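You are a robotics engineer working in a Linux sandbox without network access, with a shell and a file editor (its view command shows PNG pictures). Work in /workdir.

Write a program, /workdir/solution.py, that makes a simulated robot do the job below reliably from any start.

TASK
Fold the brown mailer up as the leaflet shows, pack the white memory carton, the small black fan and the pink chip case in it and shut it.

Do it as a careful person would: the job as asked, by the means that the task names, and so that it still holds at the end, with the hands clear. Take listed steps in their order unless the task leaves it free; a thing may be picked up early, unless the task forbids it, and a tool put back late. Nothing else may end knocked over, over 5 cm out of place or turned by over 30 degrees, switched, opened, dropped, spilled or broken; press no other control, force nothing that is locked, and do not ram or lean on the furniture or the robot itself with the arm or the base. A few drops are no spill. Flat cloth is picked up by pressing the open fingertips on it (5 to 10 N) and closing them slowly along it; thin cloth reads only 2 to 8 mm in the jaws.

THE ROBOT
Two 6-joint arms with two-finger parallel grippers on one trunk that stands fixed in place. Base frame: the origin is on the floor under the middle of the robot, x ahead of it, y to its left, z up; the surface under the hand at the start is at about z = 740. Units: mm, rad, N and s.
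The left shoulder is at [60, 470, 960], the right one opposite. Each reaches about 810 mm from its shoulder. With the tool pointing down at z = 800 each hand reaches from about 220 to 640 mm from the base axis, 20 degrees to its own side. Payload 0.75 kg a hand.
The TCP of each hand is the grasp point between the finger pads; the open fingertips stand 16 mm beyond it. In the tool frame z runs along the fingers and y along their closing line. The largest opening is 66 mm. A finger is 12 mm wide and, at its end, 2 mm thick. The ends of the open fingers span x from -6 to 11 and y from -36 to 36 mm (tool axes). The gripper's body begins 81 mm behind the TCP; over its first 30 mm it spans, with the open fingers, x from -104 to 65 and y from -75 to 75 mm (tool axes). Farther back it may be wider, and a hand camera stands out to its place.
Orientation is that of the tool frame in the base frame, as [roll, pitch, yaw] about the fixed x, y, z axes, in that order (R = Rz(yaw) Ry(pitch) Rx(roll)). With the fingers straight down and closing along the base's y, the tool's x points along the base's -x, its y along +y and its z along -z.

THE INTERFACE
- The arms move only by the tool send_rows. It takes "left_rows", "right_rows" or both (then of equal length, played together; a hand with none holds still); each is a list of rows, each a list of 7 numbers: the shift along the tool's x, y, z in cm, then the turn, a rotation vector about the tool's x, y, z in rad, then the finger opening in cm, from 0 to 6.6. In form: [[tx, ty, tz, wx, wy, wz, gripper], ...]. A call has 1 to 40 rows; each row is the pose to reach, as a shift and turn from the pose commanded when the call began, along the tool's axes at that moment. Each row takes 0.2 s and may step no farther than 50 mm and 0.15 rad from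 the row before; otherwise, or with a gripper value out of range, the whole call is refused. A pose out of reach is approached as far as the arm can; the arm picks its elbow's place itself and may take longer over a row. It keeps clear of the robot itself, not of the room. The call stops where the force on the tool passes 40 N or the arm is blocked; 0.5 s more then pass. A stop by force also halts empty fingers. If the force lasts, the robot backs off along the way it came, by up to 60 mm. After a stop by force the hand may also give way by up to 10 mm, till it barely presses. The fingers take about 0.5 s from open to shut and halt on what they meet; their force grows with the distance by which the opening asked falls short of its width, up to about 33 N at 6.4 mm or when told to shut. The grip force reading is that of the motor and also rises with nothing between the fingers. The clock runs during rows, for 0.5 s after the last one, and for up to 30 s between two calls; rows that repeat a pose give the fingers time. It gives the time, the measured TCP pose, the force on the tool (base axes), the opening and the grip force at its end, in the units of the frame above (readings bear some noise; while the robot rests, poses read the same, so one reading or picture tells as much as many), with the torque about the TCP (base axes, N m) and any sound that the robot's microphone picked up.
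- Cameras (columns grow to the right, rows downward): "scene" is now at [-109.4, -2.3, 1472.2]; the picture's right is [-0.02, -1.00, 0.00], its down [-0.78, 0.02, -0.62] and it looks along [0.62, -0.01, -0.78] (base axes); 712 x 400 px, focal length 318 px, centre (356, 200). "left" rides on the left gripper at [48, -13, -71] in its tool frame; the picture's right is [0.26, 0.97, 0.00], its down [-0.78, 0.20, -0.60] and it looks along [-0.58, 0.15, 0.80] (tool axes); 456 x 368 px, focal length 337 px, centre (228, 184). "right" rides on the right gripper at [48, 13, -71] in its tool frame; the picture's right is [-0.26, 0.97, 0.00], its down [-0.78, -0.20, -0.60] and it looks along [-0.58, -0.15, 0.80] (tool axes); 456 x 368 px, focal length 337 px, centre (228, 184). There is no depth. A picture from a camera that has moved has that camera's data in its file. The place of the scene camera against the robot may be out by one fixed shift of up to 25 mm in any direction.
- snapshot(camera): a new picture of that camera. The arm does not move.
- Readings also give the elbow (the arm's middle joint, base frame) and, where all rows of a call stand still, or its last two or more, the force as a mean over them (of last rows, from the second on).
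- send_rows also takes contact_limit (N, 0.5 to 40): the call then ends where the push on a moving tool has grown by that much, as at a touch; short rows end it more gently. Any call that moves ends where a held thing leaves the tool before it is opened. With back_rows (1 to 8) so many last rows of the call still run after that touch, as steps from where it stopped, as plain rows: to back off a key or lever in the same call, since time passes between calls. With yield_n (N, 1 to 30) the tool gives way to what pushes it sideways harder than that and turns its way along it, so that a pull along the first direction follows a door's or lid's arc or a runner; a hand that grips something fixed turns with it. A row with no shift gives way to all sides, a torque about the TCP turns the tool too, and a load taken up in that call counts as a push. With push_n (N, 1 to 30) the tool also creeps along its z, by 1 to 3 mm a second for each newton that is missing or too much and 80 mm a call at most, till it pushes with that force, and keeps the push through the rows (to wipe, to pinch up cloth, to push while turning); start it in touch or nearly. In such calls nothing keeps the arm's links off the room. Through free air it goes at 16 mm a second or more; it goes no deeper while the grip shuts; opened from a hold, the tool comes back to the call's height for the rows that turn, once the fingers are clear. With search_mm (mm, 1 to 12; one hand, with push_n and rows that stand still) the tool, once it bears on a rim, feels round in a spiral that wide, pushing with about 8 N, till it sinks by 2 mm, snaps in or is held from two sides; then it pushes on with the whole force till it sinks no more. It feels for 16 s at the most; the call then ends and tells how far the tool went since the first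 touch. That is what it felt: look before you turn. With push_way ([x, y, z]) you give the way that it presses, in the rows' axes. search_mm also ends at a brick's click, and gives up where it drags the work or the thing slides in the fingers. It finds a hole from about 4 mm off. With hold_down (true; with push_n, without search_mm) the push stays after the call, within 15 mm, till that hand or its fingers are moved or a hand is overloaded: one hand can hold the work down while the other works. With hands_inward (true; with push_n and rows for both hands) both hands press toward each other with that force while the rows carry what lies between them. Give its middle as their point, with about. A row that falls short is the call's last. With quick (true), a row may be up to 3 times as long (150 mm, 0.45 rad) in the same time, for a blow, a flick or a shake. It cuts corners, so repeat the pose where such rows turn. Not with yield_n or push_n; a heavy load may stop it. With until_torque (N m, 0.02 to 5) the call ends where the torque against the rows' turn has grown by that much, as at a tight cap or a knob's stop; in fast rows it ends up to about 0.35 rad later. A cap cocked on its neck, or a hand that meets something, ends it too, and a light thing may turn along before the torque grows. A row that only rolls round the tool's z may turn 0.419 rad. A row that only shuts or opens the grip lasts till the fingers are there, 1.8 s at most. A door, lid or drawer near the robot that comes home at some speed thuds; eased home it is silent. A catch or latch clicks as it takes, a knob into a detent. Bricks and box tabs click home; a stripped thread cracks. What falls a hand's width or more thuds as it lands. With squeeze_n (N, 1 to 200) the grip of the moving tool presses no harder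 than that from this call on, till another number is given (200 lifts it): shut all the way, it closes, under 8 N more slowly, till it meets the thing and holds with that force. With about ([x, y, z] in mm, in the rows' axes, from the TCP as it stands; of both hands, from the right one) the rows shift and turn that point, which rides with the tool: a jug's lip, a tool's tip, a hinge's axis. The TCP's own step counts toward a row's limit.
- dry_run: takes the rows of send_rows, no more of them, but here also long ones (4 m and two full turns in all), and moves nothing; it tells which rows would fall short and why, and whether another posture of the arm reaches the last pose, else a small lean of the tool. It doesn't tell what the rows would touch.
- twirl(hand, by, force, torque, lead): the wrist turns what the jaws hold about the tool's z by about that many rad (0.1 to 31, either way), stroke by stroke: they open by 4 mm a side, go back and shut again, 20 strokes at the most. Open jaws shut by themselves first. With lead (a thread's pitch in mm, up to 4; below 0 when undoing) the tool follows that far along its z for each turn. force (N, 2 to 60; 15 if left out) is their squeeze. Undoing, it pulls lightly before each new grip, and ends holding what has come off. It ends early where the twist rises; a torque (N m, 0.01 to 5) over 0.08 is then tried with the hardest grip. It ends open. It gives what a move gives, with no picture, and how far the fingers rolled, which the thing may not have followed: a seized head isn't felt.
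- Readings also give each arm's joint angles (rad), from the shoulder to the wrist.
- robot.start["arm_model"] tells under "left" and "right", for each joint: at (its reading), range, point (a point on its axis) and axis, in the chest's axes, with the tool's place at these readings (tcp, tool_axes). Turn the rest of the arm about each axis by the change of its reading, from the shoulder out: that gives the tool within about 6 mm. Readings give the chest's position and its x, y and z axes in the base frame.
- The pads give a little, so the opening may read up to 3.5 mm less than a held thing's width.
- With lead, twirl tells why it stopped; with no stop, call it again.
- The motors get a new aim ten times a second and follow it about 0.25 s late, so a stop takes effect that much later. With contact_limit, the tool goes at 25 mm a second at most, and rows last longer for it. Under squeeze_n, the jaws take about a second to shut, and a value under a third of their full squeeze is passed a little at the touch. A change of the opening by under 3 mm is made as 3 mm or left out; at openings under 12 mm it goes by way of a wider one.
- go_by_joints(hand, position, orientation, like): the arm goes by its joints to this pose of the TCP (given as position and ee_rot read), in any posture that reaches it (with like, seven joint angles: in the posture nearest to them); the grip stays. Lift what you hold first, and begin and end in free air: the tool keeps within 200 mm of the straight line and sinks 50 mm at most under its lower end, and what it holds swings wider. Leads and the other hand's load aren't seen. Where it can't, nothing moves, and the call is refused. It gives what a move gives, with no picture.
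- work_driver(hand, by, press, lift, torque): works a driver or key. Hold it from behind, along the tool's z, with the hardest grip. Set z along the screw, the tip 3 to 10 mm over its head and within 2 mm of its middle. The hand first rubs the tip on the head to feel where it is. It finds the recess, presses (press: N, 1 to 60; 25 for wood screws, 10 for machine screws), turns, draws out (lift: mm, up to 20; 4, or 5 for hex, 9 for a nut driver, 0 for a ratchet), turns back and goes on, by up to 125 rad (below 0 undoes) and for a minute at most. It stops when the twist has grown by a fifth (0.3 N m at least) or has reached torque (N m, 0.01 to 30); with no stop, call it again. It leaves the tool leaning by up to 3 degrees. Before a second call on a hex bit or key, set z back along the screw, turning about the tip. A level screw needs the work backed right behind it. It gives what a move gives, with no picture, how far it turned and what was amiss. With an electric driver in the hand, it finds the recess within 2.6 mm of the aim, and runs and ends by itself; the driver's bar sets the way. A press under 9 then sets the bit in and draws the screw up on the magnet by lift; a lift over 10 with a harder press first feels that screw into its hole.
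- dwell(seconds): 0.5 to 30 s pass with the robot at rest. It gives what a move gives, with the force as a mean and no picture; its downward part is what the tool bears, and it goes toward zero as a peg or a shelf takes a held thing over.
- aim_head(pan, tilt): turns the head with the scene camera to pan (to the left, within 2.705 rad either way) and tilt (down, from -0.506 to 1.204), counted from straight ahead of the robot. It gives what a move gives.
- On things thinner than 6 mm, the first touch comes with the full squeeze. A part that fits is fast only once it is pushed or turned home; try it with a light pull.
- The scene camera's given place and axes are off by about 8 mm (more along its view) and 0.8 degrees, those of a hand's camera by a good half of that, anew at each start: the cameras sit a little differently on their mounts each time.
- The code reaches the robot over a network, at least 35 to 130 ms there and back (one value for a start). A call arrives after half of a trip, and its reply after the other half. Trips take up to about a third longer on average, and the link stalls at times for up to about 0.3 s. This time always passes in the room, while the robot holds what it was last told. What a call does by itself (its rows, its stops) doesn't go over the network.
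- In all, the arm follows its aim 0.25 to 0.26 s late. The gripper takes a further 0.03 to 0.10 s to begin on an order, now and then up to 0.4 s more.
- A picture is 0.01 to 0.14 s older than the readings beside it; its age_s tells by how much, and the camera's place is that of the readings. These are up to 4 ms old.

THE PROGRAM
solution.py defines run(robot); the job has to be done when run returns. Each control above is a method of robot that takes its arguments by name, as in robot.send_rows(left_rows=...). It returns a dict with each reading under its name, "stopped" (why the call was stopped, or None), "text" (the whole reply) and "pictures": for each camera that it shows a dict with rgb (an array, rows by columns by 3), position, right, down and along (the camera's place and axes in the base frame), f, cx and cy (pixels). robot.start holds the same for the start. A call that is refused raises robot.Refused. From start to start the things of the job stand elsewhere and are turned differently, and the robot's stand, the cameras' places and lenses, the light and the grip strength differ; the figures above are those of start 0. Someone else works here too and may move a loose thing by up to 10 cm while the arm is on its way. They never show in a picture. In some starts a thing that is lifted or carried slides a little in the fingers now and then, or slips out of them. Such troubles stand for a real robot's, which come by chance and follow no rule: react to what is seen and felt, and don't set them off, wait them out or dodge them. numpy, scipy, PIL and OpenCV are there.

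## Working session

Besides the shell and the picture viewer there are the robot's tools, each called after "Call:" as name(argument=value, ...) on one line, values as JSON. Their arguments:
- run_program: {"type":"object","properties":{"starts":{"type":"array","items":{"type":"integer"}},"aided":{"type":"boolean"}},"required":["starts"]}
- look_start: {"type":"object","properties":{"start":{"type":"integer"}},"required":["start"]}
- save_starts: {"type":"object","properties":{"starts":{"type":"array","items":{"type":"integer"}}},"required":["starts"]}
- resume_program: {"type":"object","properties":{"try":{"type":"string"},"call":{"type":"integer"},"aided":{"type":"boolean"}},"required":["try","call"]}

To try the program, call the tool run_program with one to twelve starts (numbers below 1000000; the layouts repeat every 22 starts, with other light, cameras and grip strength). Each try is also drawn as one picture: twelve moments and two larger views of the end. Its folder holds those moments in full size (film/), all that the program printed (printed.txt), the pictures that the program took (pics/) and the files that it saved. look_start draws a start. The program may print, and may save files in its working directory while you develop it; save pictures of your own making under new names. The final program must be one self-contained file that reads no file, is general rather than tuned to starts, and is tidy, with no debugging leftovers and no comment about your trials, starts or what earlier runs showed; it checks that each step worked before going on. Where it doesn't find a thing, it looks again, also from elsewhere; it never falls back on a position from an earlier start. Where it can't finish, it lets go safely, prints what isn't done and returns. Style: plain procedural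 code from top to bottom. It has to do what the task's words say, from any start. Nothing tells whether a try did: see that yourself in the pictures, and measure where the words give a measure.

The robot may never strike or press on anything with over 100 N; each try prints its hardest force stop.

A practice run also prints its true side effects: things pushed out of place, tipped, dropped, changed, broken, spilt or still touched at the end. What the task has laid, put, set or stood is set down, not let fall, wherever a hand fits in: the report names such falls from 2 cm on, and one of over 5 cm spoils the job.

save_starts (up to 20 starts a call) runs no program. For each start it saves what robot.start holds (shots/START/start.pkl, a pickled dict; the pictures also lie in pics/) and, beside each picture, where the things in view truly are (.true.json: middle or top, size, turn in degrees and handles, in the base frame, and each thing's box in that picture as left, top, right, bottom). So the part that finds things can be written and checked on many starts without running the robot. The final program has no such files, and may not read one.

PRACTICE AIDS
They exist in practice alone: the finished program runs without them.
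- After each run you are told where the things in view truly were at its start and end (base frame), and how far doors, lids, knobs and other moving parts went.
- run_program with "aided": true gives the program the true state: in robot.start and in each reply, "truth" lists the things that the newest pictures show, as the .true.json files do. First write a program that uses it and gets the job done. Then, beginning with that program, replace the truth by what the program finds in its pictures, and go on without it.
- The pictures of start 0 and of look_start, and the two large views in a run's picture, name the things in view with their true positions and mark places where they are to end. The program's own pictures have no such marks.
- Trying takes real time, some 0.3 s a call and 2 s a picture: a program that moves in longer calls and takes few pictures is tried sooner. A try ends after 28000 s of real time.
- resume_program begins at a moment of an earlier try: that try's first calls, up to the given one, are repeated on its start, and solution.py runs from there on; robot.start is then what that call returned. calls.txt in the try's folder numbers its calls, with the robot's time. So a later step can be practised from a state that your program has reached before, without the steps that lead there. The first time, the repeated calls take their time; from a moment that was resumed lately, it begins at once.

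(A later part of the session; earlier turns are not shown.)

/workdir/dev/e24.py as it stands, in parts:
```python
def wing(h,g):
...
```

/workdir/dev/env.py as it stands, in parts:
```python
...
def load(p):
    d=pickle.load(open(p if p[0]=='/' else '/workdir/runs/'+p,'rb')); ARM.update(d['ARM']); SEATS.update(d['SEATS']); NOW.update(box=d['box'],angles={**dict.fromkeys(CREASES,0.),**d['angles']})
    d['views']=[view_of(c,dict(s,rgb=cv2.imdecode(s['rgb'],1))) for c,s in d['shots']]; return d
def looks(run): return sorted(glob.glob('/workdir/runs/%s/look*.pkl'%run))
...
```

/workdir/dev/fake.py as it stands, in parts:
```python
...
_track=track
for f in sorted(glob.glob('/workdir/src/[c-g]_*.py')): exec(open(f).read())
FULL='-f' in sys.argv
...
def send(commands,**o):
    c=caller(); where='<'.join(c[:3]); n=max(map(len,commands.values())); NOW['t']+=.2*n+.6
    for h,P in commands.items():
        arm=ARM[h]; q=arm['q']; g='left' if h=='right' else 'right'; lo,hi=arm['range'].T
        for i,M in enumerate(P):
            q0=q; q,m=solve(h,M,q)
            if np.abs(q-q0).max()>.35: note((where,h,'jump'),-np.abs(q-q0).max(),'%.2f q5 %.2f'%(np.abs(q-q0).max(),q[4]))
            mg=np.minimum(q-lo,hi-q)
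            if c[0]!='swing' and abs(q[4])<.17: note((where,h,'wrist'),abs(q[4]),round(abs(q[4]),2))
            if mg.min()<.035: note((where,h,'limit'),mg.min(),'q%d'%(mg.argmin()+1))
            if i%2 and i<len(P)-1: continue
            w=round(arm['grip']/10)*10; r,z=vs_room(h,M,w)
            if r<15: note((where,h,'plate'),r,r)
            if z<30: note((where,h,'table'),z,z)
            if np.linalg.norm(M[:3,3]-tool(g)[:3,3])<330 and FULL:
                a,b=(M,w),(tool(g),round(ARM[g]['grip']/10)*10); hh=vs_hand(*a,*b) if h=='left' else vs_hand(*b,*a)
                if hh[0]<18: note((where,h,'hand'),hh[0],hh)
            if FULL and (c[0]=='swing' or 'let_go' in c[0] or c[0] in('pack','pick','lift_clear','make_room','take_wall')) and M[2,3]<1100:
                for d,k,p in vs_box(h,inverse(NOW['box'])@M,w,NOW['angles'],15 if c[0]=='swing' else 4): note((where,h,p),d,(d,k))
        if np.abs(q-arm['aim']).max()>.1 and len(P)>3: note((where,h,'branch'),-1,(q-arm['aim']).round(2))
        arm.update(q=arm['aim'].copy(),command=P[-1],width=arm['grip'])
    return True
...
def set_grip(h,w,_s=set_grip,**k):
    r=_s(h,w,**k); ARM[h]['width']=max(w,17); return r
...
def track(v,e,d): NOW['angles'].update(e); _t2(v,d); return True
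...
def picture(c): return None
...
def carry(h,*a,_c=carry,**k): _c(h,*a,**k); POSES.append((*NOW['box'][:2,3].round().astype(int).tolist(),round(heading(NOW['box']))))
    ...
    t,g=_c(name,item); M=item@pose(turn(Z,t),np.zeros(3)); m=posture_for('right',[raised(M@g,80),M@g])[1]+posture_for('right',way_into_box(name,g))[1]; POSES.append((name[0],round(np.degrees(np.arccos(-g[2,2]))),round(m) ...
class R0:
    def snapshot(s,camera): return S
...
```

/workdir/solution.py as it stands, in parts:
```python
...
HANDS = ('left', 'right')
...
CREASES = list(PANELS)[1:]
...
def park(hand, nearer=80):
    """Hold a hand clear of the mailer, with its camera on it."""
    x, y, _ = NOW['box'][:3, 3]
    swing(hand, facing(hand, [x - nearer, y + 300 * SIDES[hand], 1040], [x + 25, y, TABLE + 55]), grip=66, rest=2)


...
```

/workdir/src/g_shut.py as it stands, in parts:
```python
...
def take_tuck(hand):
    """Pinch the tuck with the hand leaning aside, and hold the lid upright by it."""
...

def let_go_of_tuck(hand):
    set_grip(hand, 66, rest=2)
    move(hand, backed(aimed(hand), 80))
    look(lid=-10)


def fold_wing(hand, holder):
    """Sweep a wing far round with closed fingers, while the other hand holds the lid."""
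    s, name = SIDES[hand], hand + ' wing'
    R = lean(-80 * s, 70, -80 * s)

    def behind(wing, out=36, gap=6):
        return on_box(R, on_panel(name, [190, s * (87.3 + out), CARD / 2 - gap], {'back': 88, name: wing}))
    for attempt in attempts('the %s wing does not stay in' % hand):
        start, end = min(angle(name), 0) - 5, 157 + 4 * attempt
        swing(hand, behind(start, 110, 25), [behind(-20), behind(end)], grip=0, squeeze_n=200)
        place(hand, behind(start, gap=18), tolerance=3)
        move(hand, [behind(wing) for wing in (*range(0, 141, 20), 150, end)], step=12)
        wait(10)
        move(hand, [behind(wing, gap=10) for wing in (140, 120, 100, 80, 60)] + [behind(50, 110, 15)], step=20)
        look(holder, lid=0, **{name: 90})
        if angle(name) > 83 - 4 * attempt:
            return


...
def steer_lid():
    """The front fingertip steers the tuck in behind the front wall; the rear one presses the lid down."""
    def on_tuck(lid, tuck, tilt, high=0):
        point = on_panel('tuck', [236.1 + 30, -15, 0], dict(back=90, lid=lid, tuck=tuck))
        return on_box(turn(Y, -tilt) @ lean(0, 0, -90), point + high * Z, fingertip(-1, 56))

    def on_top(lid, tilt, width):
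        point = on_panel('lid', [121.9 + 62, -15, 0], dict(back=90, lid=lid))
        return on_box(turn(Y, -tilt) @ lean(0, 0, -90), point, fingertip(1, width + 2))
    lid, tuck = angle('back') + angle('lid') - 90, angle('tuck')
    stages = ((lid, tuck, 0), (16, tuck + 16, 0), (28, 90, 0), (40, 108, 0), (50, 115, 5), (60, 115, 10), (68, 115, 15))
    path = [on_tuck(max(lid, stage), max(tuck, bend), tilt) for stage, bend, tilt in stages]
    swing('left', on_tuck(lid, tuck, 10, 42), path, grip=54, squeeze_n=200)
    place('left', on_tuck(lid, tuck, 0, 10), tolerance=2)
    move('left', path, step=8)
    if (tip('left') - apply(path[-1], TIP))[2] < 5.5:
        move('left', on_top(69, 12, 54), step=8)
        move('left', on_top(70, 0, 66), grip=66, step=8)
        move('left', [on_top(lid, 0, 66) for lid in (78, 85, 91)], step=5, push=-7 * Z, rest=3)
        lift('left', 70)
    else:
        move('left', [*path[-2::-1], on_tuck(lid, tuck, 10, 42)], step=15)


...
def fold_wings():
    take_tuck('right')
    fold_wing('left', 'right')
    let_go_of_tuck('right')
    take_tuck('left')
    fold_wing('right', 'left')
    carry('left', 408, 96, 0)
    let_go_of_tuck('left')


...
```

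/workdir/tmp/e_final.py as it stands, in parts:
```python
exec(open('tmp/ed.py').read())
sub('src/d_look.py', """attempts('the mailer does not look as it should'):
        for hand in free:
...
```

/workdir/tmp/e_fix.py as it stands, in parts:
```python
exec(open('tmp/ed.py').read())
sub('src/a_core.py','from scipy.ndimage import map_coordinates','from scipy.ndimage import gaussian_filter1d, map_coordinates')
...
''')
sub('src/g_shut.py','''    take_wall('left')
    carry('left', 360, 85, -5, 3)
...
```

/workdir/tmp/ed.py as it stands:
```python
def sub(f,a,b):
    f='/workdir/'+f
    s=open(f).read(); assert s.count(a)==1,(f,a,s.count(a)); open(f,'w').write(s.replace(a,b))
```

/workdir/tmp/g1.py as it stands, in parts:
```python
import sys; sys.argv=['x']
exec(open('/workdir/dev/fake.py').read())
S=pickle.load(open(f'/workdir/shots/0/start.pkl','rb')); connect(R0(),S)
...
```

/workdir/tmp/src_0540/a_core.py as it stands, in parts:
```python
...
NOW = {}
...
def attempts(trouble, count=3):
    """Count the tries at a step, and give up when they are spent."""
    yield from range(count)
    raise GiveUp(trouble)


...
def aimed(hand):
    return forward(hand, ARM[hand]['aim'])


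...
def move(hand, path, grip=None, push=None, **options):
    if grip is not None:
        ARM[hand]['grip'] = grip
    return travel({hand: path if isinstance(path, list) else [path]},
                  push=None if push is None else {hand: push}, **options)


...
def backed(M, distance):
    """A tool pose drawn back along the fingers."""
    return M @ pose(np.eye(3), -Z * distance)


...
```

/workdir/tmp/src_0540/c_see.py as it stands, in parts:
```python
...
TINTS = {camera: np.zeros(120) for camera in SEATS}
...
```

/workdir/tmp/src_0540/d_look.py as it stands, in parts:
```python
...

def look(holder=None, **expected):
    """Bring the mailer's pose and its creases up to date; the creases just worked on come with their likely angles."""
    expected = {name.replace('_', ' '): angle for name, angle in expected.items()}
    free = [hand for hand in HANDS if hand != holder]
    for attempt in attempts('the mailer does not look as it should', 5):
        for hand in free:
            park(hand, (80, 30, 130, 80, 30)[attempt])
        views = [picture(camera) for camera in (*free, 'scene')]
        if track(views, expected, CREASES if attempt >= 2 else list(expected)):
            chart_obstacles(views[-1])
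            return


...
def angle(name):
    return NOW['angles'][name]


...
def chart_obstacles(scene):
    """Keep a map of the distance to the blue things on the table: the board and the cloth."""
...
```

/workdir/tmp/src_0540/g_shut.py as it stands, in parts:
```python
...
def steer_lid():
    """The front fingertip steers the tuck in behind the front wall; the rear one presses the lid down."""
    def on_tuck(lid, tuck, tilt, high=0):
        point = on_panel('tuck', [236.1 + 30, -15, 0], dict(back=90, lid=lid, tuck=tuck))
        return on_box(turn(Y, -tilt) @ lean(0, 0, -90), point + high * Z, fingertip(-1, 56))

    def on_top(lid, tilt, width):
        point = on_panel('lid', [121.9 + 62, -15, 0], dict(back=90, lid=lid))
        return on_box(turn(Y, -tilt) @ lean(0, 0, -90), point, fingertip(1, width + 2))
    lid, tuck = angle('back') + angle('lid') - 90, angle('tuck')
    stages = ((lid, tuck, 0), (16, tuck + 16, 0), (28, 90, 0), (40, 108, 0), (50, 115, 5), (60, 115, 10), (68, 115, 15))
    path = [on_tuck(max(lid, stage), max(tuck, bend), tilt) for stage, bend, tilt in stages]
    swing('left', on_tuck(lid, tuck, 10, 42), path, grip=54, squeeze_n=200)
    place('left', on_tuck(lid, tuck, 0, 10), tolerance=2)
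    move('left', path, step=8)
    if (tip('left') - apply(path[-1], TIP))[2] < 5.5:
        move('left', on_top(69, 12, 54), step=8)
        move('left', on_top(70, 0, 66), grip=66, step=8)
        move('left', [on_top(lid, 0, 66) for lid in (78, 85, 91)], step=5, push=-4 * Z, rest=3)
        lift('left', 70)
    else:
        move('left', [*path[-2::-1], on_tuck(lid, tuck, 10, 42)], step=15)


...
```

View /workdir/tmp/a.png

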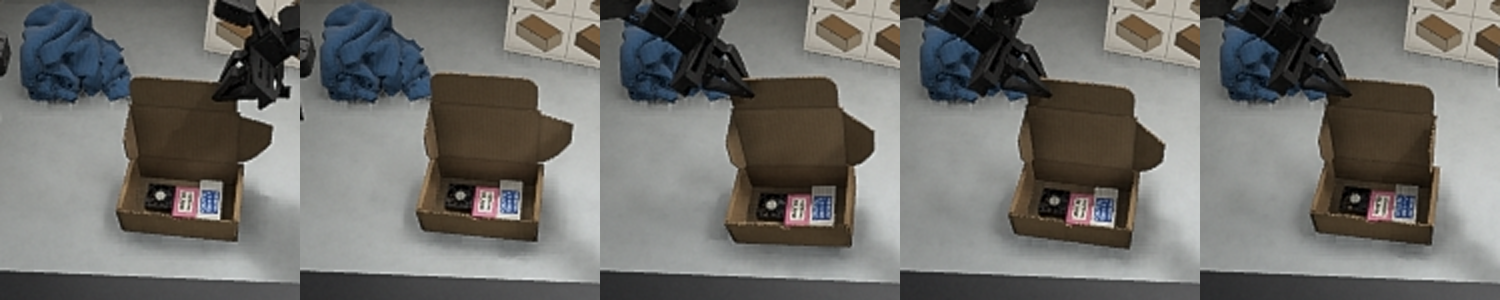

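```bash
cd /workdir; python3 - <<'E'
exec(open('tmp/ed.py').read())
sub('src/g_shut.py','''def let_go_of_tuck(hand):
    set_grip(hand, 66, rest=2)
    move(hand, backed(aimed(hand), 80))
    look(lid=-10)
''','''def let_go_of_tuck(hand, **expected):
    set_grip(hand, 66, rest=2)
    move(hand, backed(aimed(hand), 80))
    look(lid=-10, **expected)
''')
sub('src/g_shut.py','''    for attempt in attempts('the %s wing does not stay in' % hand):
        start, end = min(angle(name), 0) - 5, 157 + 4 * attempt
''','''    for attempt in attempts('the %s wing does not stay in' % hand, 4):
        take_tuck(holder)
        start, end = min(angle(name), 0) - 5, 157 + 4 * (angle(name) > 70)
''')
sub('src/g_shut.py','''        look(holder, lid=0, **{name: 90})
        if angle(name) > 83 - 4 * attempt:''','''        let_go_of_tuck(holder, **{name: 90})
        if angle(name) > 83 - 3 * attempt:''')
sub('src/g_shut.py','''    take_tuck('right')
    fold_wing('left', 'right')
    let_go_of_tuck('right')
    take_tuck('left')
    fold_wing('right', 'left')
    carry(''','''    fold_wing('left', 'right')
    fold_wing('right', 'left')
    take_tuck('left')
    carry(''')
E
cat > tmp/wing.py <<'E'
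exec(open('dev/env.py').read())
from multiprocessing import Pool
def one(run):
    out=[]; prev=None
    for cam in TINTS: TINTS[cam][:]=0
    for p in looks(run):
        d=pickle.load(open(p,'rb'))
        if d['kind']!='look': continue
        if d['where'].startswith('let_go_of_tuck') and prev:
            d=load(p); name=prev; was=angle(name); NOW['angles'][name]=-2; E={'lid':-10,name:90}
            ok=track(d['views'],E,list(E)); out.append('%s %s held %.0f free %.0f true %s'%(name[0],ok,was,angle(name),d['true_angles'].get(name,'-')))
        prev=[k for k in d['expected'] if 'wing' in k][0] if d['where'].startswith('fold_wing:') else None
    return run,out
R=[r.split('/')[-1] for r in sorted(glob.glob('runs/082_*'))[1:7]+sorted(glob.glob('runs/083_*'))[:4]]
with Pool(2) as P:
    for r,o in P.imap(one,R): print(r,' | '.join(o),flush=True)
E
time timeout 150 python3 tmp/wing.py; timeout 60 python3 dev/fake.py -f 6 | grep -i 'wing\|tuck\|give\|^6' | cut -c1-150
```

```text
082_start24 
082_start25 
082_start26 
082_start27 
082_start30 
082_start32 
083_start20 
083_start21 
083_start44 
083_start45 
6 t 825 [246,(290,140,-3),(396,160,-15),(368,160,-8),(415,140,-23),(402,130,-22),(355,92,0),(365,105,-5),(360,80,44),('m',13,0),('f',18,0),('c',13,0),
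    let_go_of_tuck<fold_wing<fold_wings right tuck (-1, 'f-')
    swing<park<look left tuck (-9, 'f+')
real	0m0.756s
user	0m0.829s
sys	0m0.142s
```

```bash
cd /workdir; grep -h 'LOOK' runs/082_start24/out.txt | tail -7 | cut -c1-110; sed 's#/workdir/src/\[c-g\]#/workdir/tmp/src_0540/[c-g]#' dev/fake.py > tmp/fake_old.py; (timeout 60 python3 tmp/fake_old.py -f 6 | grep -i 'wing\|tuck\|give' | cut -c1-150 | sed 's/^/OLD /') & sed 's/note((where,h,p),d,(d,k))/note(("<".join(c),h,p),d,(d,k))/' dev/fake.py > tmp/fake_new.py; timeout 60 python3 tmp/fake_new.py -f 6 | grep -i 'wing\|tuck\|give' | cut -c1-150; wait
```

```text
426 LOOK 37 fold_wings:4 t952 (359,84,-4) was   | err  Rw+13 True 1s
438 LOOK 38 fold_wing:14 t987 (354,79,-4) was box-5,-5,0,t0 lid=-1 Lw=95 | err  lid+4 tk-6 Rw+13 True 2s
445 LOOK 39 let_go_of_tuck:3 t996 (353,79,-4) was  lid=-9 | err  Rw+13 True 1s
457 LOOK 40 fold_wing:14 t1033 (355,82,-4) was box1,2,1,t0 lid=-2 Rw=88 | err   True 1s
465 LOOK 41 let_go_of_tuck:3 t1044 (396,92,0) was box-11,-4,0,t0 lid=-8 | err   True 1s
482 LOOK 42 fold_tuck:16 t1084 (397,97,-0) was  lid=7 tk=51 | err box0,2,-1,t0  True 2s
495 LOOK 43 shut:11 t1114 (399,97,-0) was box0,2,-1,t0 lid=90 tk=90 bw=92 | err box-2,2,-1,t0  True 4s
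    let_go_of_tuck<fold_wing<fold_wings<do_job right tuck (-1, 'f-')
    swing<park<look<shut<do_job left tuck (-9, 'f+')
OLD     swing<park<look left tuck (-9, 'f+')
```

```bash
cd /workdir; python3 - <<'E'
s=open('/workdir/tmp/wing.py').read()
s=s.replace("d['where'].startswith('let_go_of_tuck') and prev","d['expected']=={'lid':-10} and prev")
s=s.replace("prev=[k for k in d['expected'] if 'wing' in k][0] if d['where'].startswith('fold_wing:') else None","prev=([k for k in d['expected'] if 'wing' in k]+[None])[0]")
s=s.replace("sorted(glob.glob('runs/082_*'))[1:7]+sorted(glob.glob('runs/083_*'))[:4]","sorted(glob.glob('runs/082_*'))[1:]+sorted(glob.glob('runs/083_*'))[:5]")
open('/workdir/tmp/wing.py','w').write(s)
E
time timeout 150 python3 tmp/wing.py
```

```text
082_start24 l True held 95 free 94 true 93.5 | r True held 88 free 89 true 89.2
082_start25 l True held 94 free 92 true 91.5 | r True held 92 free 93 true 93.1
082_start26 l True held 92 free 97 true 92.8 | r True held 92 free 96 true 95.8
082_start27 l True held 95 free 95 true 94.4 | r True held 90 free 91 true 92.5
082_start30 l True held 94 free 87 true 93.9 | r True held 93 free 11 true 92.7
082_start32 l True held 94 free 96 true 92.2 | r True held 88 free 93 true 92.5
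082_start33 l True held 95 free 93 true 93.9 | r True held 94 free 91 true 94.1
082_start37 l True held 93 free 95 true 93.0 | r True held 91 free 91 true 95.1
082_start53 l True held 94 free 93 true 92.9 | r True held 89 free 92 true 92.0
082_start58 l True held 93 free 95 true 92.7 | r True held 90 free 93 true 91.8
082_start60 l True held 95 free 95 true 94.0 | r True held 90 free 96 true 91.4
083_start20 l True held 93 free 93 true - | r True held 99 free 93 true -
083_start21 l True held 94 free 95 true - | r True held 90 free 93 true -
083_start44 l True held 96 free 99 true - | r True held 91 free 48 true -
083_start45 l True held 94 free 97 true - | r True held 90 free 90 true -
083_start50 l True held 92 free 98 true - | r True held 91 free 93 true -
real	1m8.103s
user	2m13.593s
sys	0m0.616s
```

```bash
cd /workdir; cp tmp/src_0540/g_shut.py src/g_shut.py; python3 - <<'E'
exec(open('tmp/ed.py').read())
sub('src/g_shut.py',"for lid in (78, 85, 91)], step=5, push=-4 * Z, rest=3)","for lid in (78, 85, 91)], step=5, push=-7 * Z, rest=3)")
sub('src/g_shut.py','''def let_go_of_tuck(hand):
    set_grip(hand, 66, rest=2)
    move(hand, backed(aimed(hand), 80))
    look(lid=-10)
''','''def let_go_of_tuck(hand, **expected):
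    set_grip(hand, 66, rest=2)
    move(hand, backed(aimed(hand), 80))
    look(lid=-10, **expected)
''')
sub('src/g_shut.py','''    for attempt in attempts('the %s wing does not stay in' % hand):
        start, end = min(angle(name), 0) - 5, 157 + 4 * attempt
''','''    for attempt in attempts('the %s wing does not stay in' % hand, 4):
        start, end, least = min(angle(name), 0) - 5, 157 + 3 * attempt, 83 - 3 * attempt
''')
sub('src/g_shut.py','''        look(holder, lid=0, **{name: 90})
        if angle(name) > 83 - 4 * attempt:
''','''        if not glance(holder, {'lid': 0, name: 90}) or angle(name) <= least:
            # Held by the tuck alone, the mailer may have tipped: let it settle and take it afresh.
            let_go_of_tuck(holder, **{name: 90})
            take_tuck(holder)
        if angle(name) > least:
''')
sub('src/d_look.py','''def look(holder=None, **expected):''','''def glance(holder, expected, nearer=80, doubtful=None):
    """Look once with the scene camera and with those of the free hands; False if nothing fits."""
    free = [hand for hand in HANDS if hand != holder]
    for hand in free:
        park(hand, nearer)
    views = [picture(camera) for camera in (*free, 'scene')]
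    fitted = track(views, expected, doubtful or list(expected))
    if fitted:
        chart_obstacles(views[-1])
    return fitted


def look(holder=None, **expected):''')
sub('src/d_look.py','''    free = [hand for hand in HANDS if hand != holder]
    for attempt in attempts('the mailer does not look as it should', 5):
        for hand in free:
            park(hand, (80, 30, 130, 80, 30)[attempt])
        views = [picture(camera) for camera in (*free, 'scene')]
        if track(views, expected, CREASES if attempt >= 2 else list(expected)):
            chart_obstacles(views[-1])
            return
''','''    for attempt in attempts('the mailer does not look as it should', 5):
        if glance(holder, expected, (80, 30, 130, 80, 30)[attempt], CREASES if attempt >= 2 else None):
            return
''')
E
cat src/*.py > solution.py; cp solution.py tmp/solution_0715.py; diff tmp/solution_0630.py solution.py; python3 -c "import solution; print('ok')"
python3 - <<'E'
s=open('/workdir/dev/fake.py').read()
s=s.replace("class R0:","def glance(h,e,*a,_g=glance):\n    r=_g(h,e,*a)\n    if not a and not NOW.get(h): NOW[h]=1; print('forced retry',h); return False\n    return r\nclass R0:")
open('/workdir/tmp/fake_new.py','w').write(s)
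E
timeout 60 python3 tmp/fake_new.py 6 | grep -i 'wing\|tuck\|give\|^6\|forced\|error' | cut -c1-120
```

```text
793a794,805
> def glance(holder, expected, nearer=80, doubtful=None):
>     """Look once with the scene camera and with those of the free hands; False if nothing fits."""
>     free = [hand for hand in HANDS if hand != holder]
>     for hand in free:
>         park(hand, nearer)
>     views = [picture(camera) for camera in (*free, 'scene')]
>     fitted = track(views, expected, doubtful or list(expected))
>     if fitted:
>         chart_obstacles(views[-1])
>     return fitted
> 
> 
797d808
<     free = [hand for hand in HANDS if hand != holder]
799,803c810
<         for hand in free:
<             park(hand, (80, 30, 130, 80, 30)[attempt])
<         views = [picture(camera) for camera in (*free, 'scene')]
<         if track(views, expected, CREASES if attempt >= 2 else list(expected)):
<             chart_obstacles(views[-1])
---
>         if glance(holder, expected, (80, 30, 130, 80, 30)[attempt], CREASES if attempt >= 2 else None):
1535c1542
< def let_go_of_tuck(hand):
---
> def let_go_of_tuck(hand, **expected):
1538c1545
<     look(lid=-10)
---
>     look(lid=-10, **expected)
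1548,1549c1555,1556
<     for attempt in attempts('the %s wing does not stay in' % hand):
<         start, end = min(angle(name), 0) - 5, 157 + 4 * attempt
---
>     for attempt in attempts('the %s wing does not stay in' % hand, 4):
>         start, end, least = min(angle(name), 0) - 5, 157 + 3 * attempt, 83 - 3 * attempt
1555,1556c1562,1566
<         look(holder, lid=0, **{name: 90})
<         if angle(name) > 83 - 4 * attempt:
---
>         if not glance(holder, {'lid': 0, name: 90}) or angle(name) <= least:
>             # Held by the tuck alone, the mailer may have tipped: let it settle and take it afresh.
>             let_go_of_tuck(holder, **{name: 90})
>             take_tuck(holder)
>         if angle(name) > least:
ok
forced retry right
forced retry left
6 t 836 [246,(290,140,-3),(396,160,-15),(368,160,-8),(415,140,-23),(402,130,-22),(355,92,0),(365,105,-5),(360,80,44),('m
```

```bash
cd /workdir && cmp solution.py tmp/solution_0715.py && python3 -c "import solution; print('ok')" && wc solution.py
```

```text
ok
 1707  9889 77388 solution.py
```

Call:
run_program(starts=[94,98,99,100,102,103,105,106,107,108,109,116])

```text
start 94: the program ran to its end; ended at 1004 s after 456 calls; force stops 0; side effects: none; picture: runs/091_start94/film.png
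truly, at the start (base frame, mm): brown mailer middle [341.0, 49.0, 741.0], turned -77.0 degrees; white memory carton middle [401.0, -261.0, 756.0], turned -85.0 degrees; brown mailer inside top [345.0, 50.0, 743.0], turned -77.0 degrees; small black fan middle [316.0, -269.0, 756.0], turned -81.0 degrees; pink chip case middle [482.0, -254.0, 756.0], turned -90.0 degrees; order board middle [401.0, -261.0, 744.0], turned -85.0 degrees; brown mailer front wall middle [253.0, 29.0, 741.0], turned to 0.0 degrees (shut 90.0, open 0.0); brown mailer right front ear middle [280.0, -89.0, 741.0], turned to -0.0 degrees (shut 90.0, open 0.0); brown mailer right outer wall middle [369.0, -78.0, 741.0], turned to -0.0 degrees (shut 90.0, open 0.0); brown mailer left front ear middle [227.0, 148.0, 741.0], turned to -0.0 degrees (shut 90.0, open 0.0); brown mailer back wall middle [429.0, 69.0, 741.0], turned to -0.0 degrees (shut 90.0, open 0.0); brown mailer left outer wall middle [312.0, 176.0, 741.0], turned to -0.0 degrees (shut 90.0, open 0.0); brown mailer right wall top middle [377.0, -112.0, 741.0], turned to 0.0 degrees (shut 90.0, open 0.0); red thumb nut middle [578.0, -642.0, 850.0], turned -90.0 degrees; brown mailer right back ear middle [454.0, -50.0, 741.0], turned to 0.0 degrees (shut 90.0, open 0.0); brown mailer left wall top middle [305.0, 210.0, 741.0], turned to 0.0 degrees (shut 90.0, open 0.0)
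truly, at the end (base frame, mm): brown mailer left wall top middle [408.0, 197.0, 805.0], turned to 82.0 degrees (shut 90.0, open 0.0); brown mailer right wall top middle [408.0, 7.0, 805.0], turned to 82.2 degrees (shut 90.0, open 0.0); brown mailer left outer wall middle [408.0, 200.0, 773.0], turned to 89.6 degrees (shut 90.0, open 0.0); brown mailer left lid wing middle [409.0, 188.0, 779.0], turned to 92.3 degrees (shut 90.0, open 0.0); brown mailer left inner wall middle [408.0, 193.0, 774.0], turned to 97.3 degrees (shut 90.0, open 0.0); brown mailer right outer wall middle [408.0, 3.0, 773.0], turned to 89.6 degrees (shut 90.0, open 0.0); brown mailer right lid wing middle [408.0, 15.0, 779.0], turned to 91.3 degrees (shut 90.0, open 0.0); brown mailer right inner wall middle [408.0, 10.0, 774.0], turned to 97.1 degrees (shut 90.0, open 0.0); order board middle [401.0, -261.0, 744.0], turned -85.0 degrees; brown mailer lid middle [408.0, 102.0, 802.0], turned to 91.4 degrees (shut 90.0, open 0.0); brown mailer front wall middle [348.0, 102.0, 773.0], turned to 89.4 degrees (shut 90.0, open 0.0); brown mailer tuck flap middle [351.0, 102.0, 772.0], turned to 88.2 degrees (shut 90.0, open 0.0); brown mailer back wall middle [466.0, 102.0, 773.0], turned to 90.9 degrees (shut 90.0, open 0.0); blue t-shirt middle [702.0, 358.0, 784.0], its own corners (two of the hem, then the upper outer ends) [[608.0, 350.0, 743.0], [712.0, 376.0, 742.0], [621.0, 233.0, 752.0], [634.0, 417.0, 741.0]], the middle of its top edge [811.0, 326.0, 744.0], 12% lying open
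truly, parts that move: brown mailer front wall turns from 90 (shut) to 0 (open) degrees: 0 at the start, 0 to 96.3 on the way, 89.4 at the end; brown mailer right front ear turns from 90 (shut) to 0 (open) degrees: -0 at the start, -0 to 162.1 on the way, 89.7 at the end; brown mailer right outer wall turns from 90 (shut) to 0 (open) degrees: -0 at the start, -1.7 to 90.5 on the way, 89.6 at the end; brown mailer left front ear turns from 90 (shut) to 0 (open) degrees: -0 at the start, -0 to 164.8 on the way, 89.6 at the end; brown mailer back wall turns from 90 (shut) to 0 (open) degrees: -0 at the start, -0 to 162.3 on the way, 90.9 at the end; brown mailer left outer wall turns from 90 (shut) to 0 (open) degrees: -0 at the start, -0 to 90.5 on the way, 89.6 at the end; brown mailer right wall top turns from 90 (shut) to 0 (open) degrees: 0 at the start, -0.2 to 98.6 on the way, 82.2 at the end; brown mailer right back ear turns from 90 (shut) to 0 (open) degrees: 0 at the start, -44 to 155 on the way, 91 at the end
The mailer is folded, packed and shut.

start 98: the program ran to its end; ended at 1050 s after 485 calls; force stops 0; side effects: none; picture: runs/091_start98/film.png
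truly, at the start (base frame, mm): brown mailer middle [273.0, 107.0, 741.0], turned -108.0 degrees; white memory carton middle [429.0, -253.0, 756.0], turned -68.0 degrees; brown mailer inside top [276.0, 105.0, 743.0], turned -108.0 degrees; small black fan middle [350.0, -284.0, 756.0], turned -64.0 degrees; pink chip case middle [505.0, -223.0, 756.0], turned -73.0 degrees; brown mailer back wall middle [359.0, 78.0, 741.0], turned to -0.0 degrees (shut 90.0, open 0.0); brown mailer lid middle [443.0, 51.0, 741.0], turned to -0.0 degrees (shut 90.0, open 0.0); brown mailer left back ear middle [395.0, 194.0, 741.0], turned to 0.0 degrees (shut 90.0, open 0.0); order board middle [429.0, -253.0, 744.0], turned -68.0 degrees; brown mailer right back ear middle [320.0, -36.0, 741.0], turned to 0.0 degrees (shut 90.0, open 0.0); brown mailer left outer wall middle [313.0, 230.0, 741.0], turned to -0.0 degrees (shut 90.0, open 0.0); brown mailer right outer wall middle [232.0, -17.0, 741.0], turned to -0.0 degrees (shut 90.0, open 0.0); brown mailer left lid wing middle [478.0, 155.0, 741.0], turned to 0.0 degrees (shut 90.0, open 0.0); brown mailer right lid wing middle [409.0, -54.0, 741.0], turned to 0.0 degrees (shut 90.0, open 0.0); brown mailer front wall middle [187.0, 135.0, 741.0], turned to 0.0 degrees (shut 90.0, open 0.0); brown mailer left wall top middle [324.0, 263.0, 741.0], turned to 0.0 degrees (shut 90.0, open 0.0)
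truly, at the end (base frame, mm): brown mailer left wall top middle [395.0, 194.0, 805.0], turned to 82.1 degrees (shut 90.0, open 0.0); brown mailer right wall top middle [396.0, 3.0, 805.0], turned to 82.6 degrees (shut 90.0, open 0.0); brown mailer left outer wall middle [395.0, 197.0, 773.0], turned to 89.6 degrees (shut 90.0, open 0.0); brown mailer left lid wing middle [396.0, 184.0, 779.0], turned to 92.7 degrees (shut 90.0, open 0.0); brown mailer left inner wall middle [395.0, 190.0, 774.0], turned to 97.2 degrees (shut 90.0, open 0.0); brown mailer right outer wall middle [396.0, 0.0, 773.0], turned to 89.6 degrees (shut 90.0, open 0.0); brown mailer right inner wall middle [396.0, 7.0, 774.0], turned to 96.7 degrees (shut 90.0, open 0.0); brown mailer right lid wing middle [396.0, 14.0, 779.0], turned to 95.2 degrees (shut 90.0, open 0.0); order board middle [429.0, -253.0, 744.0], turned -68.0 degrees; brown mailer lid middle [396.0, 98.0, 802.0], turned to 91.3 degrees (shut 90.0, open 0.0); brown mailer front wall middle [336.0, 98.0, 773.0], turned to 89.4 degrees (shut 90.0, open 0.0); brown mailer tuck flap middle [339.0, 98.0, 772.0], turned to 88.2 degrees (shut 90.0, open 0.0); brown mailer back wall middle [454.0, 99.0, 773.0], turned to 90.9 degrees (shut 90.0, open 0.0); blue t-shirt middle [652.0, 408.0, 784.0], its own corners (two of the hem, then the upper outer ends) [[558.0, 400.0, 743.0], [662.0, 426.0, 742.0], [571.0, 283.0, 752.0], [584.0, 467.0, 741.0]], the middle of its top edge [761.0, 376.0, 744.0], 12% lying open; mailer leaflet middle [744.0, -5.0, 873.0], turned -93.0 degrees
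truly, parts that move: brown mailer back wall turns from 90 (shut) to 0 (open) degrees: -0 at the start, -0 to 162.1 on the way, 90.9 at the end; brown mailer lid turns from 90 (shut) to 0 (open) degrees: -0 at the start, -56.7 to 91.5 on the way, 91.3 at the end; brown mailer left back ear turns from 90 (shut) to 0 (open) degrees: 0 at the start, -77.5 to 160.8 on the way, 89.5 at the end; brown mailer right back ear turns from 90 (shut) to 0 (open) degrees: 0 at the start, -43.7 to 155.5 on the way, 90 at the end; brown mailer left outer wall turns from 90 (shut) to 0 (open) degrees: -0 at the start, -0.9 to 90.5 on the way, 89.6 at the end; brown mailer right outer wall turns from 90 (shut) to 0 (open) degrees: -0 at the start, -1.8 to 90.5 on the way, 89.6 at the end; brown mailer left lid wing turns from 90 (shut) to 0 (open) degrees: 0 at the start, -1.5 to 155.6 on the way, 92.7 at the end; brown mailer right lid wing turns from 90 (shut) to 0 (open) degrees: 0 at the start, -13.5 to 160 on the way, 95.2 at the end
The mailer is folded, packed and shut.

start 99: the program ran to its end; ended at 975 s after 462 calls; force stops 0; side effects: none; picture: runs/091_start99/film.png
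truly, at the start (base frame, mm): brown mailer middle [316.0, 181.0, 741.0], turned -76.0 degrees; white memory carton middle [511.0, -237.0, 756.0], turned -176.0 degrees; brown mailer inside top [320.0, 182.0, 743.0], turned -76.0 degrees; small black fan middle [505.0, -152.0, 756.0], turned -172.0 degrees; pink chip case middle [516.0, -319.0, 756.0], turned 179.0 degrees; brown mailer right outer wall middle [347.0, 55.0, 741.0], turned to -0.0 degrees (shut 90.0, open 0.0); brown mailer back wall middle [404.0, 203.0, 741.0], turned to -0.0 degrees (shut 90.0, open 0.0); brown mailer front wall middle [229.0, 160.0, 741.0], turned to 0.0 degrees (shut 90.0, open 0.0); brown mailer right back ear middle [432.0, 85.0, 741.0], turned to 0.0 degrees (shut 90.0, open 0.0); brown mailer right front ear middle [259.0, 42.0, 741.0], turned to -0.0 degrees (shut 90.0, open 0.0); brown mailer right wall top middle [356.0, 21.0, 741.0], turned to 0.0 degrees (shut 90.0, open 0.0); brown mailer right inner wall middle [364.0, -12.0, 741.0], turned to 0.0 degrees (shut 90.0, open 0.0); brown mailer left outer wall middle [285.0, 307.0, 741.0], turned to -0.0 degrees (shut 90.0, open 0.0); brown mailer lid middle [491.0, 224.0, 741.0], turned to -0.0 degrees (shut 90.0, open 0.0); brown mailer right lid wing middle [518.0, 117.0, 741.0], turned to 0.0 degrees (shut 90.0, open 0.0); brown mailer left back ear middle [374.0, 320.0, 741.0], turned to 0.0 degrees (shut 90.0, open 0.0)
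truly, at the end (base frame, mm): brown mailer left wall top middle [406.0, 197.0, 805.0], turned to 81.6 degrees (shut 90.0, open 0.0); brown mailer right wall top middle [407.0, 7.0, 805.0], turned to 87.6 degrees (shut 90.0, open 0.0); brown mailer left outer wall middle [406.0, 200.0, 773.0], turned to 89.6 degrees (shut 90.0, open 0.0); brown mailer right outer wall middle [407.0, 3.0, 773.0], turned to 89.6 degrees (shut 90.0, open 0.0); brown mailer left lid wing middle [406.0, 188.0, 779.0], turned to 91.4 degrees (shut 90.0, open 0.0); brown mailer left inner wall middle [406.0, 193.0, 774.0], turned to 97.7 degrees (shut 90.0, open 0.0); brown mailer right lid wing middle [408.0, 16.0, 779.0], turned to 93.9 degrees (shut 90.0, open 0.0); brown mailer right inner wall middle [407.0, 10.0, 774.0], turned to 91.7 degrees (shut 90.0, open 0.0); brown mailer lid middle [407.0, 102.0, 802.0], turned to 91.2 degrees (shut 90.0, open 0.0); order board middle [511.0, -237.0, 744.0], turned -176.0 degrees; brown mailer front wall middle [347.0, 101.0, 773.0], turned to 89.3 degrees (shut 90.0, open 0.0); brown mailer tuck flap middle [350.0, 101.0, 772.0], turned to 88.4 degrees (shut 90.0, open 0.0); brown mailer back wall middle [465.0, 102.0, 773.0], turned to 91.1 degrees (shut 90.0, open 0.0); blue t-shirt middle [701.0, 458.0, 784.0], its own corners (two of the hem, then the upper outer ends) [[608.0, 450.0, 743.0], [712.0, 476.0, 742.0], [621.0, 333.0, 752.0], [633.0, 517.0, 741.0]], the middle of its top edge [811.0, 427.0, 744.0], 12% lying open
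truly, parts that move: brown mailer right outer wall turns from 90 (shut) to 0 (open) degrees: -0 at the start, -1.7 to 90.4 on the way, 89.6 at the end; brown mailer back wall turns from 90 (shut) to 0 (open) degrees: -0 at the start, -0 to 162.3 on the way, 91.1 at the end; brown mailer front wall turns from 90 (shut) to 0 (open) degrees: 0 at the start, 0 to 98.9 on the way, 89.3 at the end; brown mailer right back ear turns from 90 (shut) to 0 (open) degrees: 0 at the start, -78.3 to 151.3 on the way, 89.5 at the end; brown mailer right front ear turns from 90 (shut) to 0 (open) degrees: -0 at the start, -0 to 168 on the way, 89.8 at the end; brown mailer right wall top turns from 90 (shut) to 0 (open) degrees: 0 at the start, -0.1 to 99.2 on the way, 87.6 at the end; brown mailer right inner wall turns from 90 (shut) to 0 (open) degrees: 0 at the start, 0 to 110 on the way, 91.7 at the end; brown mailer left outer wall turns from 90 (shut) to 0 (open) degrees: -0 at the start, -0 to 90.5 on the way, 89.6 at the end
The mailer is folded, packed and shut.

start 100: the program ran to its end; ended at 1074 s after 496 calls; force stops 0; side effects: none; picture: runs/091_start100/film.png
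truly, at the start (base frame, mm): brown mailer middle [299.0, 90.0, 742.0], turned -69.0 degrees; white memory carton middle [403.0, -336.0, 756.0], turned 160.0 degrees; brown mailer inside top [303.0, 92.0, 743.0], turned -69.0 degrees; small black fan middle [432.0, -256.0, 756.0], turned 164.0 degrees; pink chip case middle [376.0, -414.0, 756.0], turned 155.0 degrees; brown mailer right outer wall middle [346.0, -31.0, 742.0], turned to -0.0 degrees (shut 90.0, open 0.0); brown mailer right back ear middle [426.0, 10.0, 742.0], turned to -0.0 degrees (shut 90.0, open 0.0); brown mailer right wall top middle [359.0, -63.0, 742.0], turned to 0.0 degrees (shut 90.0, open 0.0); brown mailer back wall middle [384.0, 123.0, 742.0], turned to 0.2 degrees (shut 90.0, open 0.0); brown mailer right inner wall middle [372.0, -95.0, 742.0], turned to 0.0 degrees (shut 90.0, open 0.0); brown mailer right front ear middle [260.0, -55.0, 742.0], turned to 0.0 degrees (shut 90.0, open 0.0); brown mailer front wall middle [215.0, 57.0, 742.0], turned to 0.0 degrees (shut 90.0, open 0.0); brown mailer right lid wing middle [507.0, 53.0, 742.0], turned to -0.0 degrees (shut 90.0, open 0.0); brown mailer lid middle [466.0, 155.0, 742.0], turned to 0.3 degrees (shut 90.0, open 0.0); order board middle [403.0, -336.0, 744.0], turned 160.0 degrees; brown mailer left back ear middle [338.0, 235.0, 742.0], turned to -0.0 degrees (shut 90.0, open 0.0)
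truly, at the end (base frame, mm): brown mailer right wall top middle [404.0, 9.0, 805.0], turned to 81.0 degrees (shut 90.0, open 0.0); brown mailer left wall top middle [404.0, 200.0, 805.0], turned to 82.1 degrees (shut 90.0, open 0.0); brown mailer right outer wall middle [404.0, 6.0, 773.0], turned to 89.6 degrees (shut 90.0, open 0.0); brown mailer left outer wall middle [404.0, 203.0, 773.0], turned to 89.6 degrees (shut 90.0, open 0.0); brown mailer left lid wing middle [405.0, 191.0, 779.0], turned to 92.0 degrees (shut 90.0, open 0.0); brown mailer right inner wall middle [404.0, 13.0, 775.0], turned to 98.3 degrees (shut 90.0, open 0.0); brown mailer left inner wall middle [404.0, 196.0, 774.0], turned to 97.2 degrees (shut 90.0, open 0.0); brown mailer right lid wing middle [405.0, 19.0, 779.0], turned to 94.8 degrees (shut 90.0, open 0.0); brown mailer lid middle [405.0, 104.0, 802.0], turned to 91.4 degrees (shut 90.0, open 0.0); brown mailer front wall middle [345.0, 104.0, 773.0], turned to 89.5 degrees (shut 90.0, open 0.0); brown mailer tuck flap middle [348.0, 104.0, 772.0], turned to 88.2 degrees (shut 90.0, open 0.0); order board middle [403.0, -336.0, 744.0], turned 160.0 degrees; blue t-shirt middle [603.0, 354.0, 783.0], its own corners (two of the hem, then the upper outer ends) [[508.0, 350.0, 742.0], [613.0, 377.0, 742.0], [569.0, 151.0, 745.0], [534.0, 417.0, 741.0]], the middle of its top edge [711.0, 326.0, 744.0], 12% lying open; brown mailer back wall middle [463.0, 104.0, 773.0], turned to 90.9 degrees (shut 90.0, open 0.0); mailer leaflet middle [730.0, -38.0, 873.0], turned -83.0 degrees
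truly, parts that move: brown mailer right outer wall turns from 90 (shut) to 0 (open) degrees: -0 at the start, -1.1 to 90.5 on the way, 89.6 at the end; brown mailer right back ear turns from 90 (shut) to 0 (open) degrees: -0 at the start, -42.6 to 158.6 on the way, 89.5 at the end; brown mailer right wall top turns from 90 (shut) to 0 (open) degrees: 0 at the start, -0.1 to 98.5 on the way, 81 at the end; brown mailer back wall turns from 90 (shut) to 0 (open) degrees: 0.2 at the start, 0 to 161.6 on the way, 90.9 at the end; brown mailer right inner wall turns from 90 (shut) to 0 (open) degrees: 0 at the start, -0.1 to 110.3 on the way, 98.3 at the end; brown mailer right front ear turns from 90 (shut) to 0 (open) degrees: 0 at the start, 0 to 162.2 on the way, 89.8 at the end; brown mailer front wall turns from 90 (shut) to 0 (open) degrees: 0 at the start, 0 to 96.8 on the way, 89.5 at the end; brown mailer right lid wing turns from 90 (shut) to 0 (open) degrees: -0 at the start, -19.1 to 159 on the way, 94.8 at the end
The mailer is folded, packed and shut.

start 102: the program ran to its end; ended at 1077 s after 475 calls; force stops 0; side effects: none; picture: runs/091_start102/film.png
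truly, at the start (base frame, mm): brown mailer middle [400.0, 173.0, 741.0], turned -88.0 degrees; white memory carton middle [505.0, -231.0, 756.0], turned -85.0 degrees; brown mailer inside top [404.0, 173.0, 743.0], turned -88.0 degrees; small black fan middle [420.0, -239.0, 756.0], turned -81.0 degrees; pink chip case middle [587.0, -223.0, 756.0], turned -90.0 degrees; brown mailer front wall middle [310.0, 170.0, 741.0], turned to -0.0 degrees (shut 90.0, open 0.0); brown mailer right front ear middle [316.0, 49.0, 741.0], turned to -0.0 degrees (shut 90.0, open 0.0); brown mailer right outer wall middle [405.0, 43.0, 741.0], turned to -0.0 degrees (shut 90.0, open 0.0); brown mailer right wall top middle [406.0, 8.0, 741.0], turned to 0.0 degrees (shut 90.0, open 0.0); brown mailer left front ear middle [307.0, 291.0, 741.0], turned to -0.0 degrees (shut 90.0, open 0.0); brown mailer back wall middle [491.0, 176.0, 741.0], turned to -0.0 degrees (shut 90.0, open 0.0); brown mailer right inner wall middle [408.0, -26.0, 741.0], turned to 0.0 degrees (shut 90.0, open 0.0); brown mailer right back ear middle [494.0, 55.0, 741.0], turned to 0.0 degrees (shut 90.0, open 0.0); brown mailer left outer wall middle [396.0, 303.0, 741.0], turned to -0.0 degrees (shut 90.0, open 0.0); order board middle [505.0, -231.0, 744.0], turned -85.0 degrees; brown mailer left wall top middle [394.0, 338.0, 741.0], turned to 0.0 degrees (shut 90.0, open 0.0)
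truly, at the end (base frame, mm): brown mailer left wall top middle [401.0, 197.0, 805.0], turned to 81.1 degrees (shut 90.0, open 0.0); brown mailer right wall top middle [401.0, 7.0, 805.0], turned to 82.2 degrees (shut 90.0, open 0.0); brown mailer left outer wall middle [401.0, 201.0, 773.0], turned to 89.6 degrees (shut 90.0, open 0.0); brown mailer left lid wing middle [402.0, 189.0, 779.0], turned to 91.0 degrees (shut 90.0, open 0.0); brown mailer left inner wall middle [401.0, 194.0, 775.0], turned to 98.2 degrees (shut 90.0, open 0.0); brown mailer right outer wall middle [401.0, 4.0, 773.0], turned to 89.6 degrees (shut 90.0, open 0.0); brown mailer right lid wing middle [402.0, 16.0, 779.0], turned to 91.4 degrees (shut 90.0, open 0.0); brown mailer right inner wall middle [401.0, 11.0, 774.0], turned to 97.1 degrees (shut 90.0, open 0.0); brown mailer lid middle [402.0, 102.0, 802.0], turned to 91.3 degrees (shut 90.0, open 0.0); order board middle [505.0, -231.0, 744.0], turned -85.0 degrees; brown mailer front wall middle [342.0, 102.0, 773.0], turned to 89.4 degrees (shut 90.0, open 0.0); brown mailer tuck flap middle [345.0, 102.0, 772.0], turned to 88.3 degrees (shut 90.0, open 0.0); brown mailer back wall middle [460.0, 102.0, 773.0], turned to 91.0 degrees (shut 90.0, open 0.0)
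truly, parts that move: brown mailer front wall turns from 90 (shut) to 0 (open) degrees: -0 at the start, -0 to 99.7 on the way, 89.4 at the end; brown mailer right front ear turns from 90 (shut) to 0 (open) degrees: -0 at the start, -0 to 162 on the way, 89.7 at the end; brown mailer right outer wall turns from 90 (shut) to 0 (open) degrees: -0 at the start, -1.8 to 90.5 on the way, 89.6 at the end; brown mailer right wall top turns from 90 (shut) to 0 (open) degrees: 0 at the start, -0.1 to 98.1 on the way, 82.2 at the end; brown mailer left front ear turns from 90 (shut) to 0 (open) degrees: -0 at the start, -0 to 162.8 on the way, 89.5 at the end; brown mailer back wall turns from 90 (shut) to 0 (open) degrees: -0 at the start, -0 to 162.3 on the way, 91 at the end; brown mailer right inner wall turns from 90 (shut) to 0 (open) degrees: 0 at the start, -0.1 to 110.4 on the way, 97.1 at the end; brown mailer right back ear turns from 90 (shut) to 0 (open) degrees: 0 at the start, -44.1 to 155.3 on the way, 89.5 at the end
The mailer is folded, packed and shut.

start 103: the program ran to its end; ended at 1087 s after 494 calls; force stops 0; side effects: none; picture: runs/091_start103/film.png
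truly, at the start (base frame, mm): brown mailer middle [298.0, 75.0, 741.0], turned -82.0 degrees; white memory carton middle [419.0, -257.0, 756.0], turned -76.0 degrees; brown mailer inside top [302.0, 76.0, 743.0], turned -82.0 degrees; small black fan middle [336.0, -278.0, 756.0], turned -72.0 degrees; pink chip case middle [498.0, -236.0, 756.0], turned -81.0 degrees; order board middle [419.0, -257.0, 744.0], turned -76.0 degrees; brown mailer right inner wall middle [325.0, -122.0, 741.0], turned to 0.0 degrees (shut 90.0, open 0.0); brown mailer back wall middle [387.0, 88.0, 741.0], turned to -0.0 degrees (shut 90.0, open 0.0); brown mailer right wall top middle [321.0, -88.0, 741.0], turned to 0.0 degrees (shut 90.0, open 0.0); brown mailer left back ear middle [369.0, 208.0, 741.0], turned to 0.0 degrees (shut 90.0, open 0.0); brown mailer right outer wall middle [316.0, -53.0, 741.0], turned to -0.0 degrees (shut 90.0, open 0.0); brown mailer right back ear middle [403.0, -32.0, 741.0], turned to 0.0 degrees (shut 90.0, open 0.0); brown mailer lid middle [475.0, 100.0, 741.0], turned to -0.0 degrees (shut 90.0, open 0.0); brown mailer left outer wall middle [280.0, 204.0, 741.0], turned to -0.0 degrees (shut 90.0, open 0.0); brown mailer front wall middle [208.0, 63.0, 741.0], turned to 0.0 degrees (shut 90.0, open 0.0); brown mailer left wall top middle [275.0, 239.0, 741.0], turned to 0.0 degrees (shut 90.0, open 0.0)
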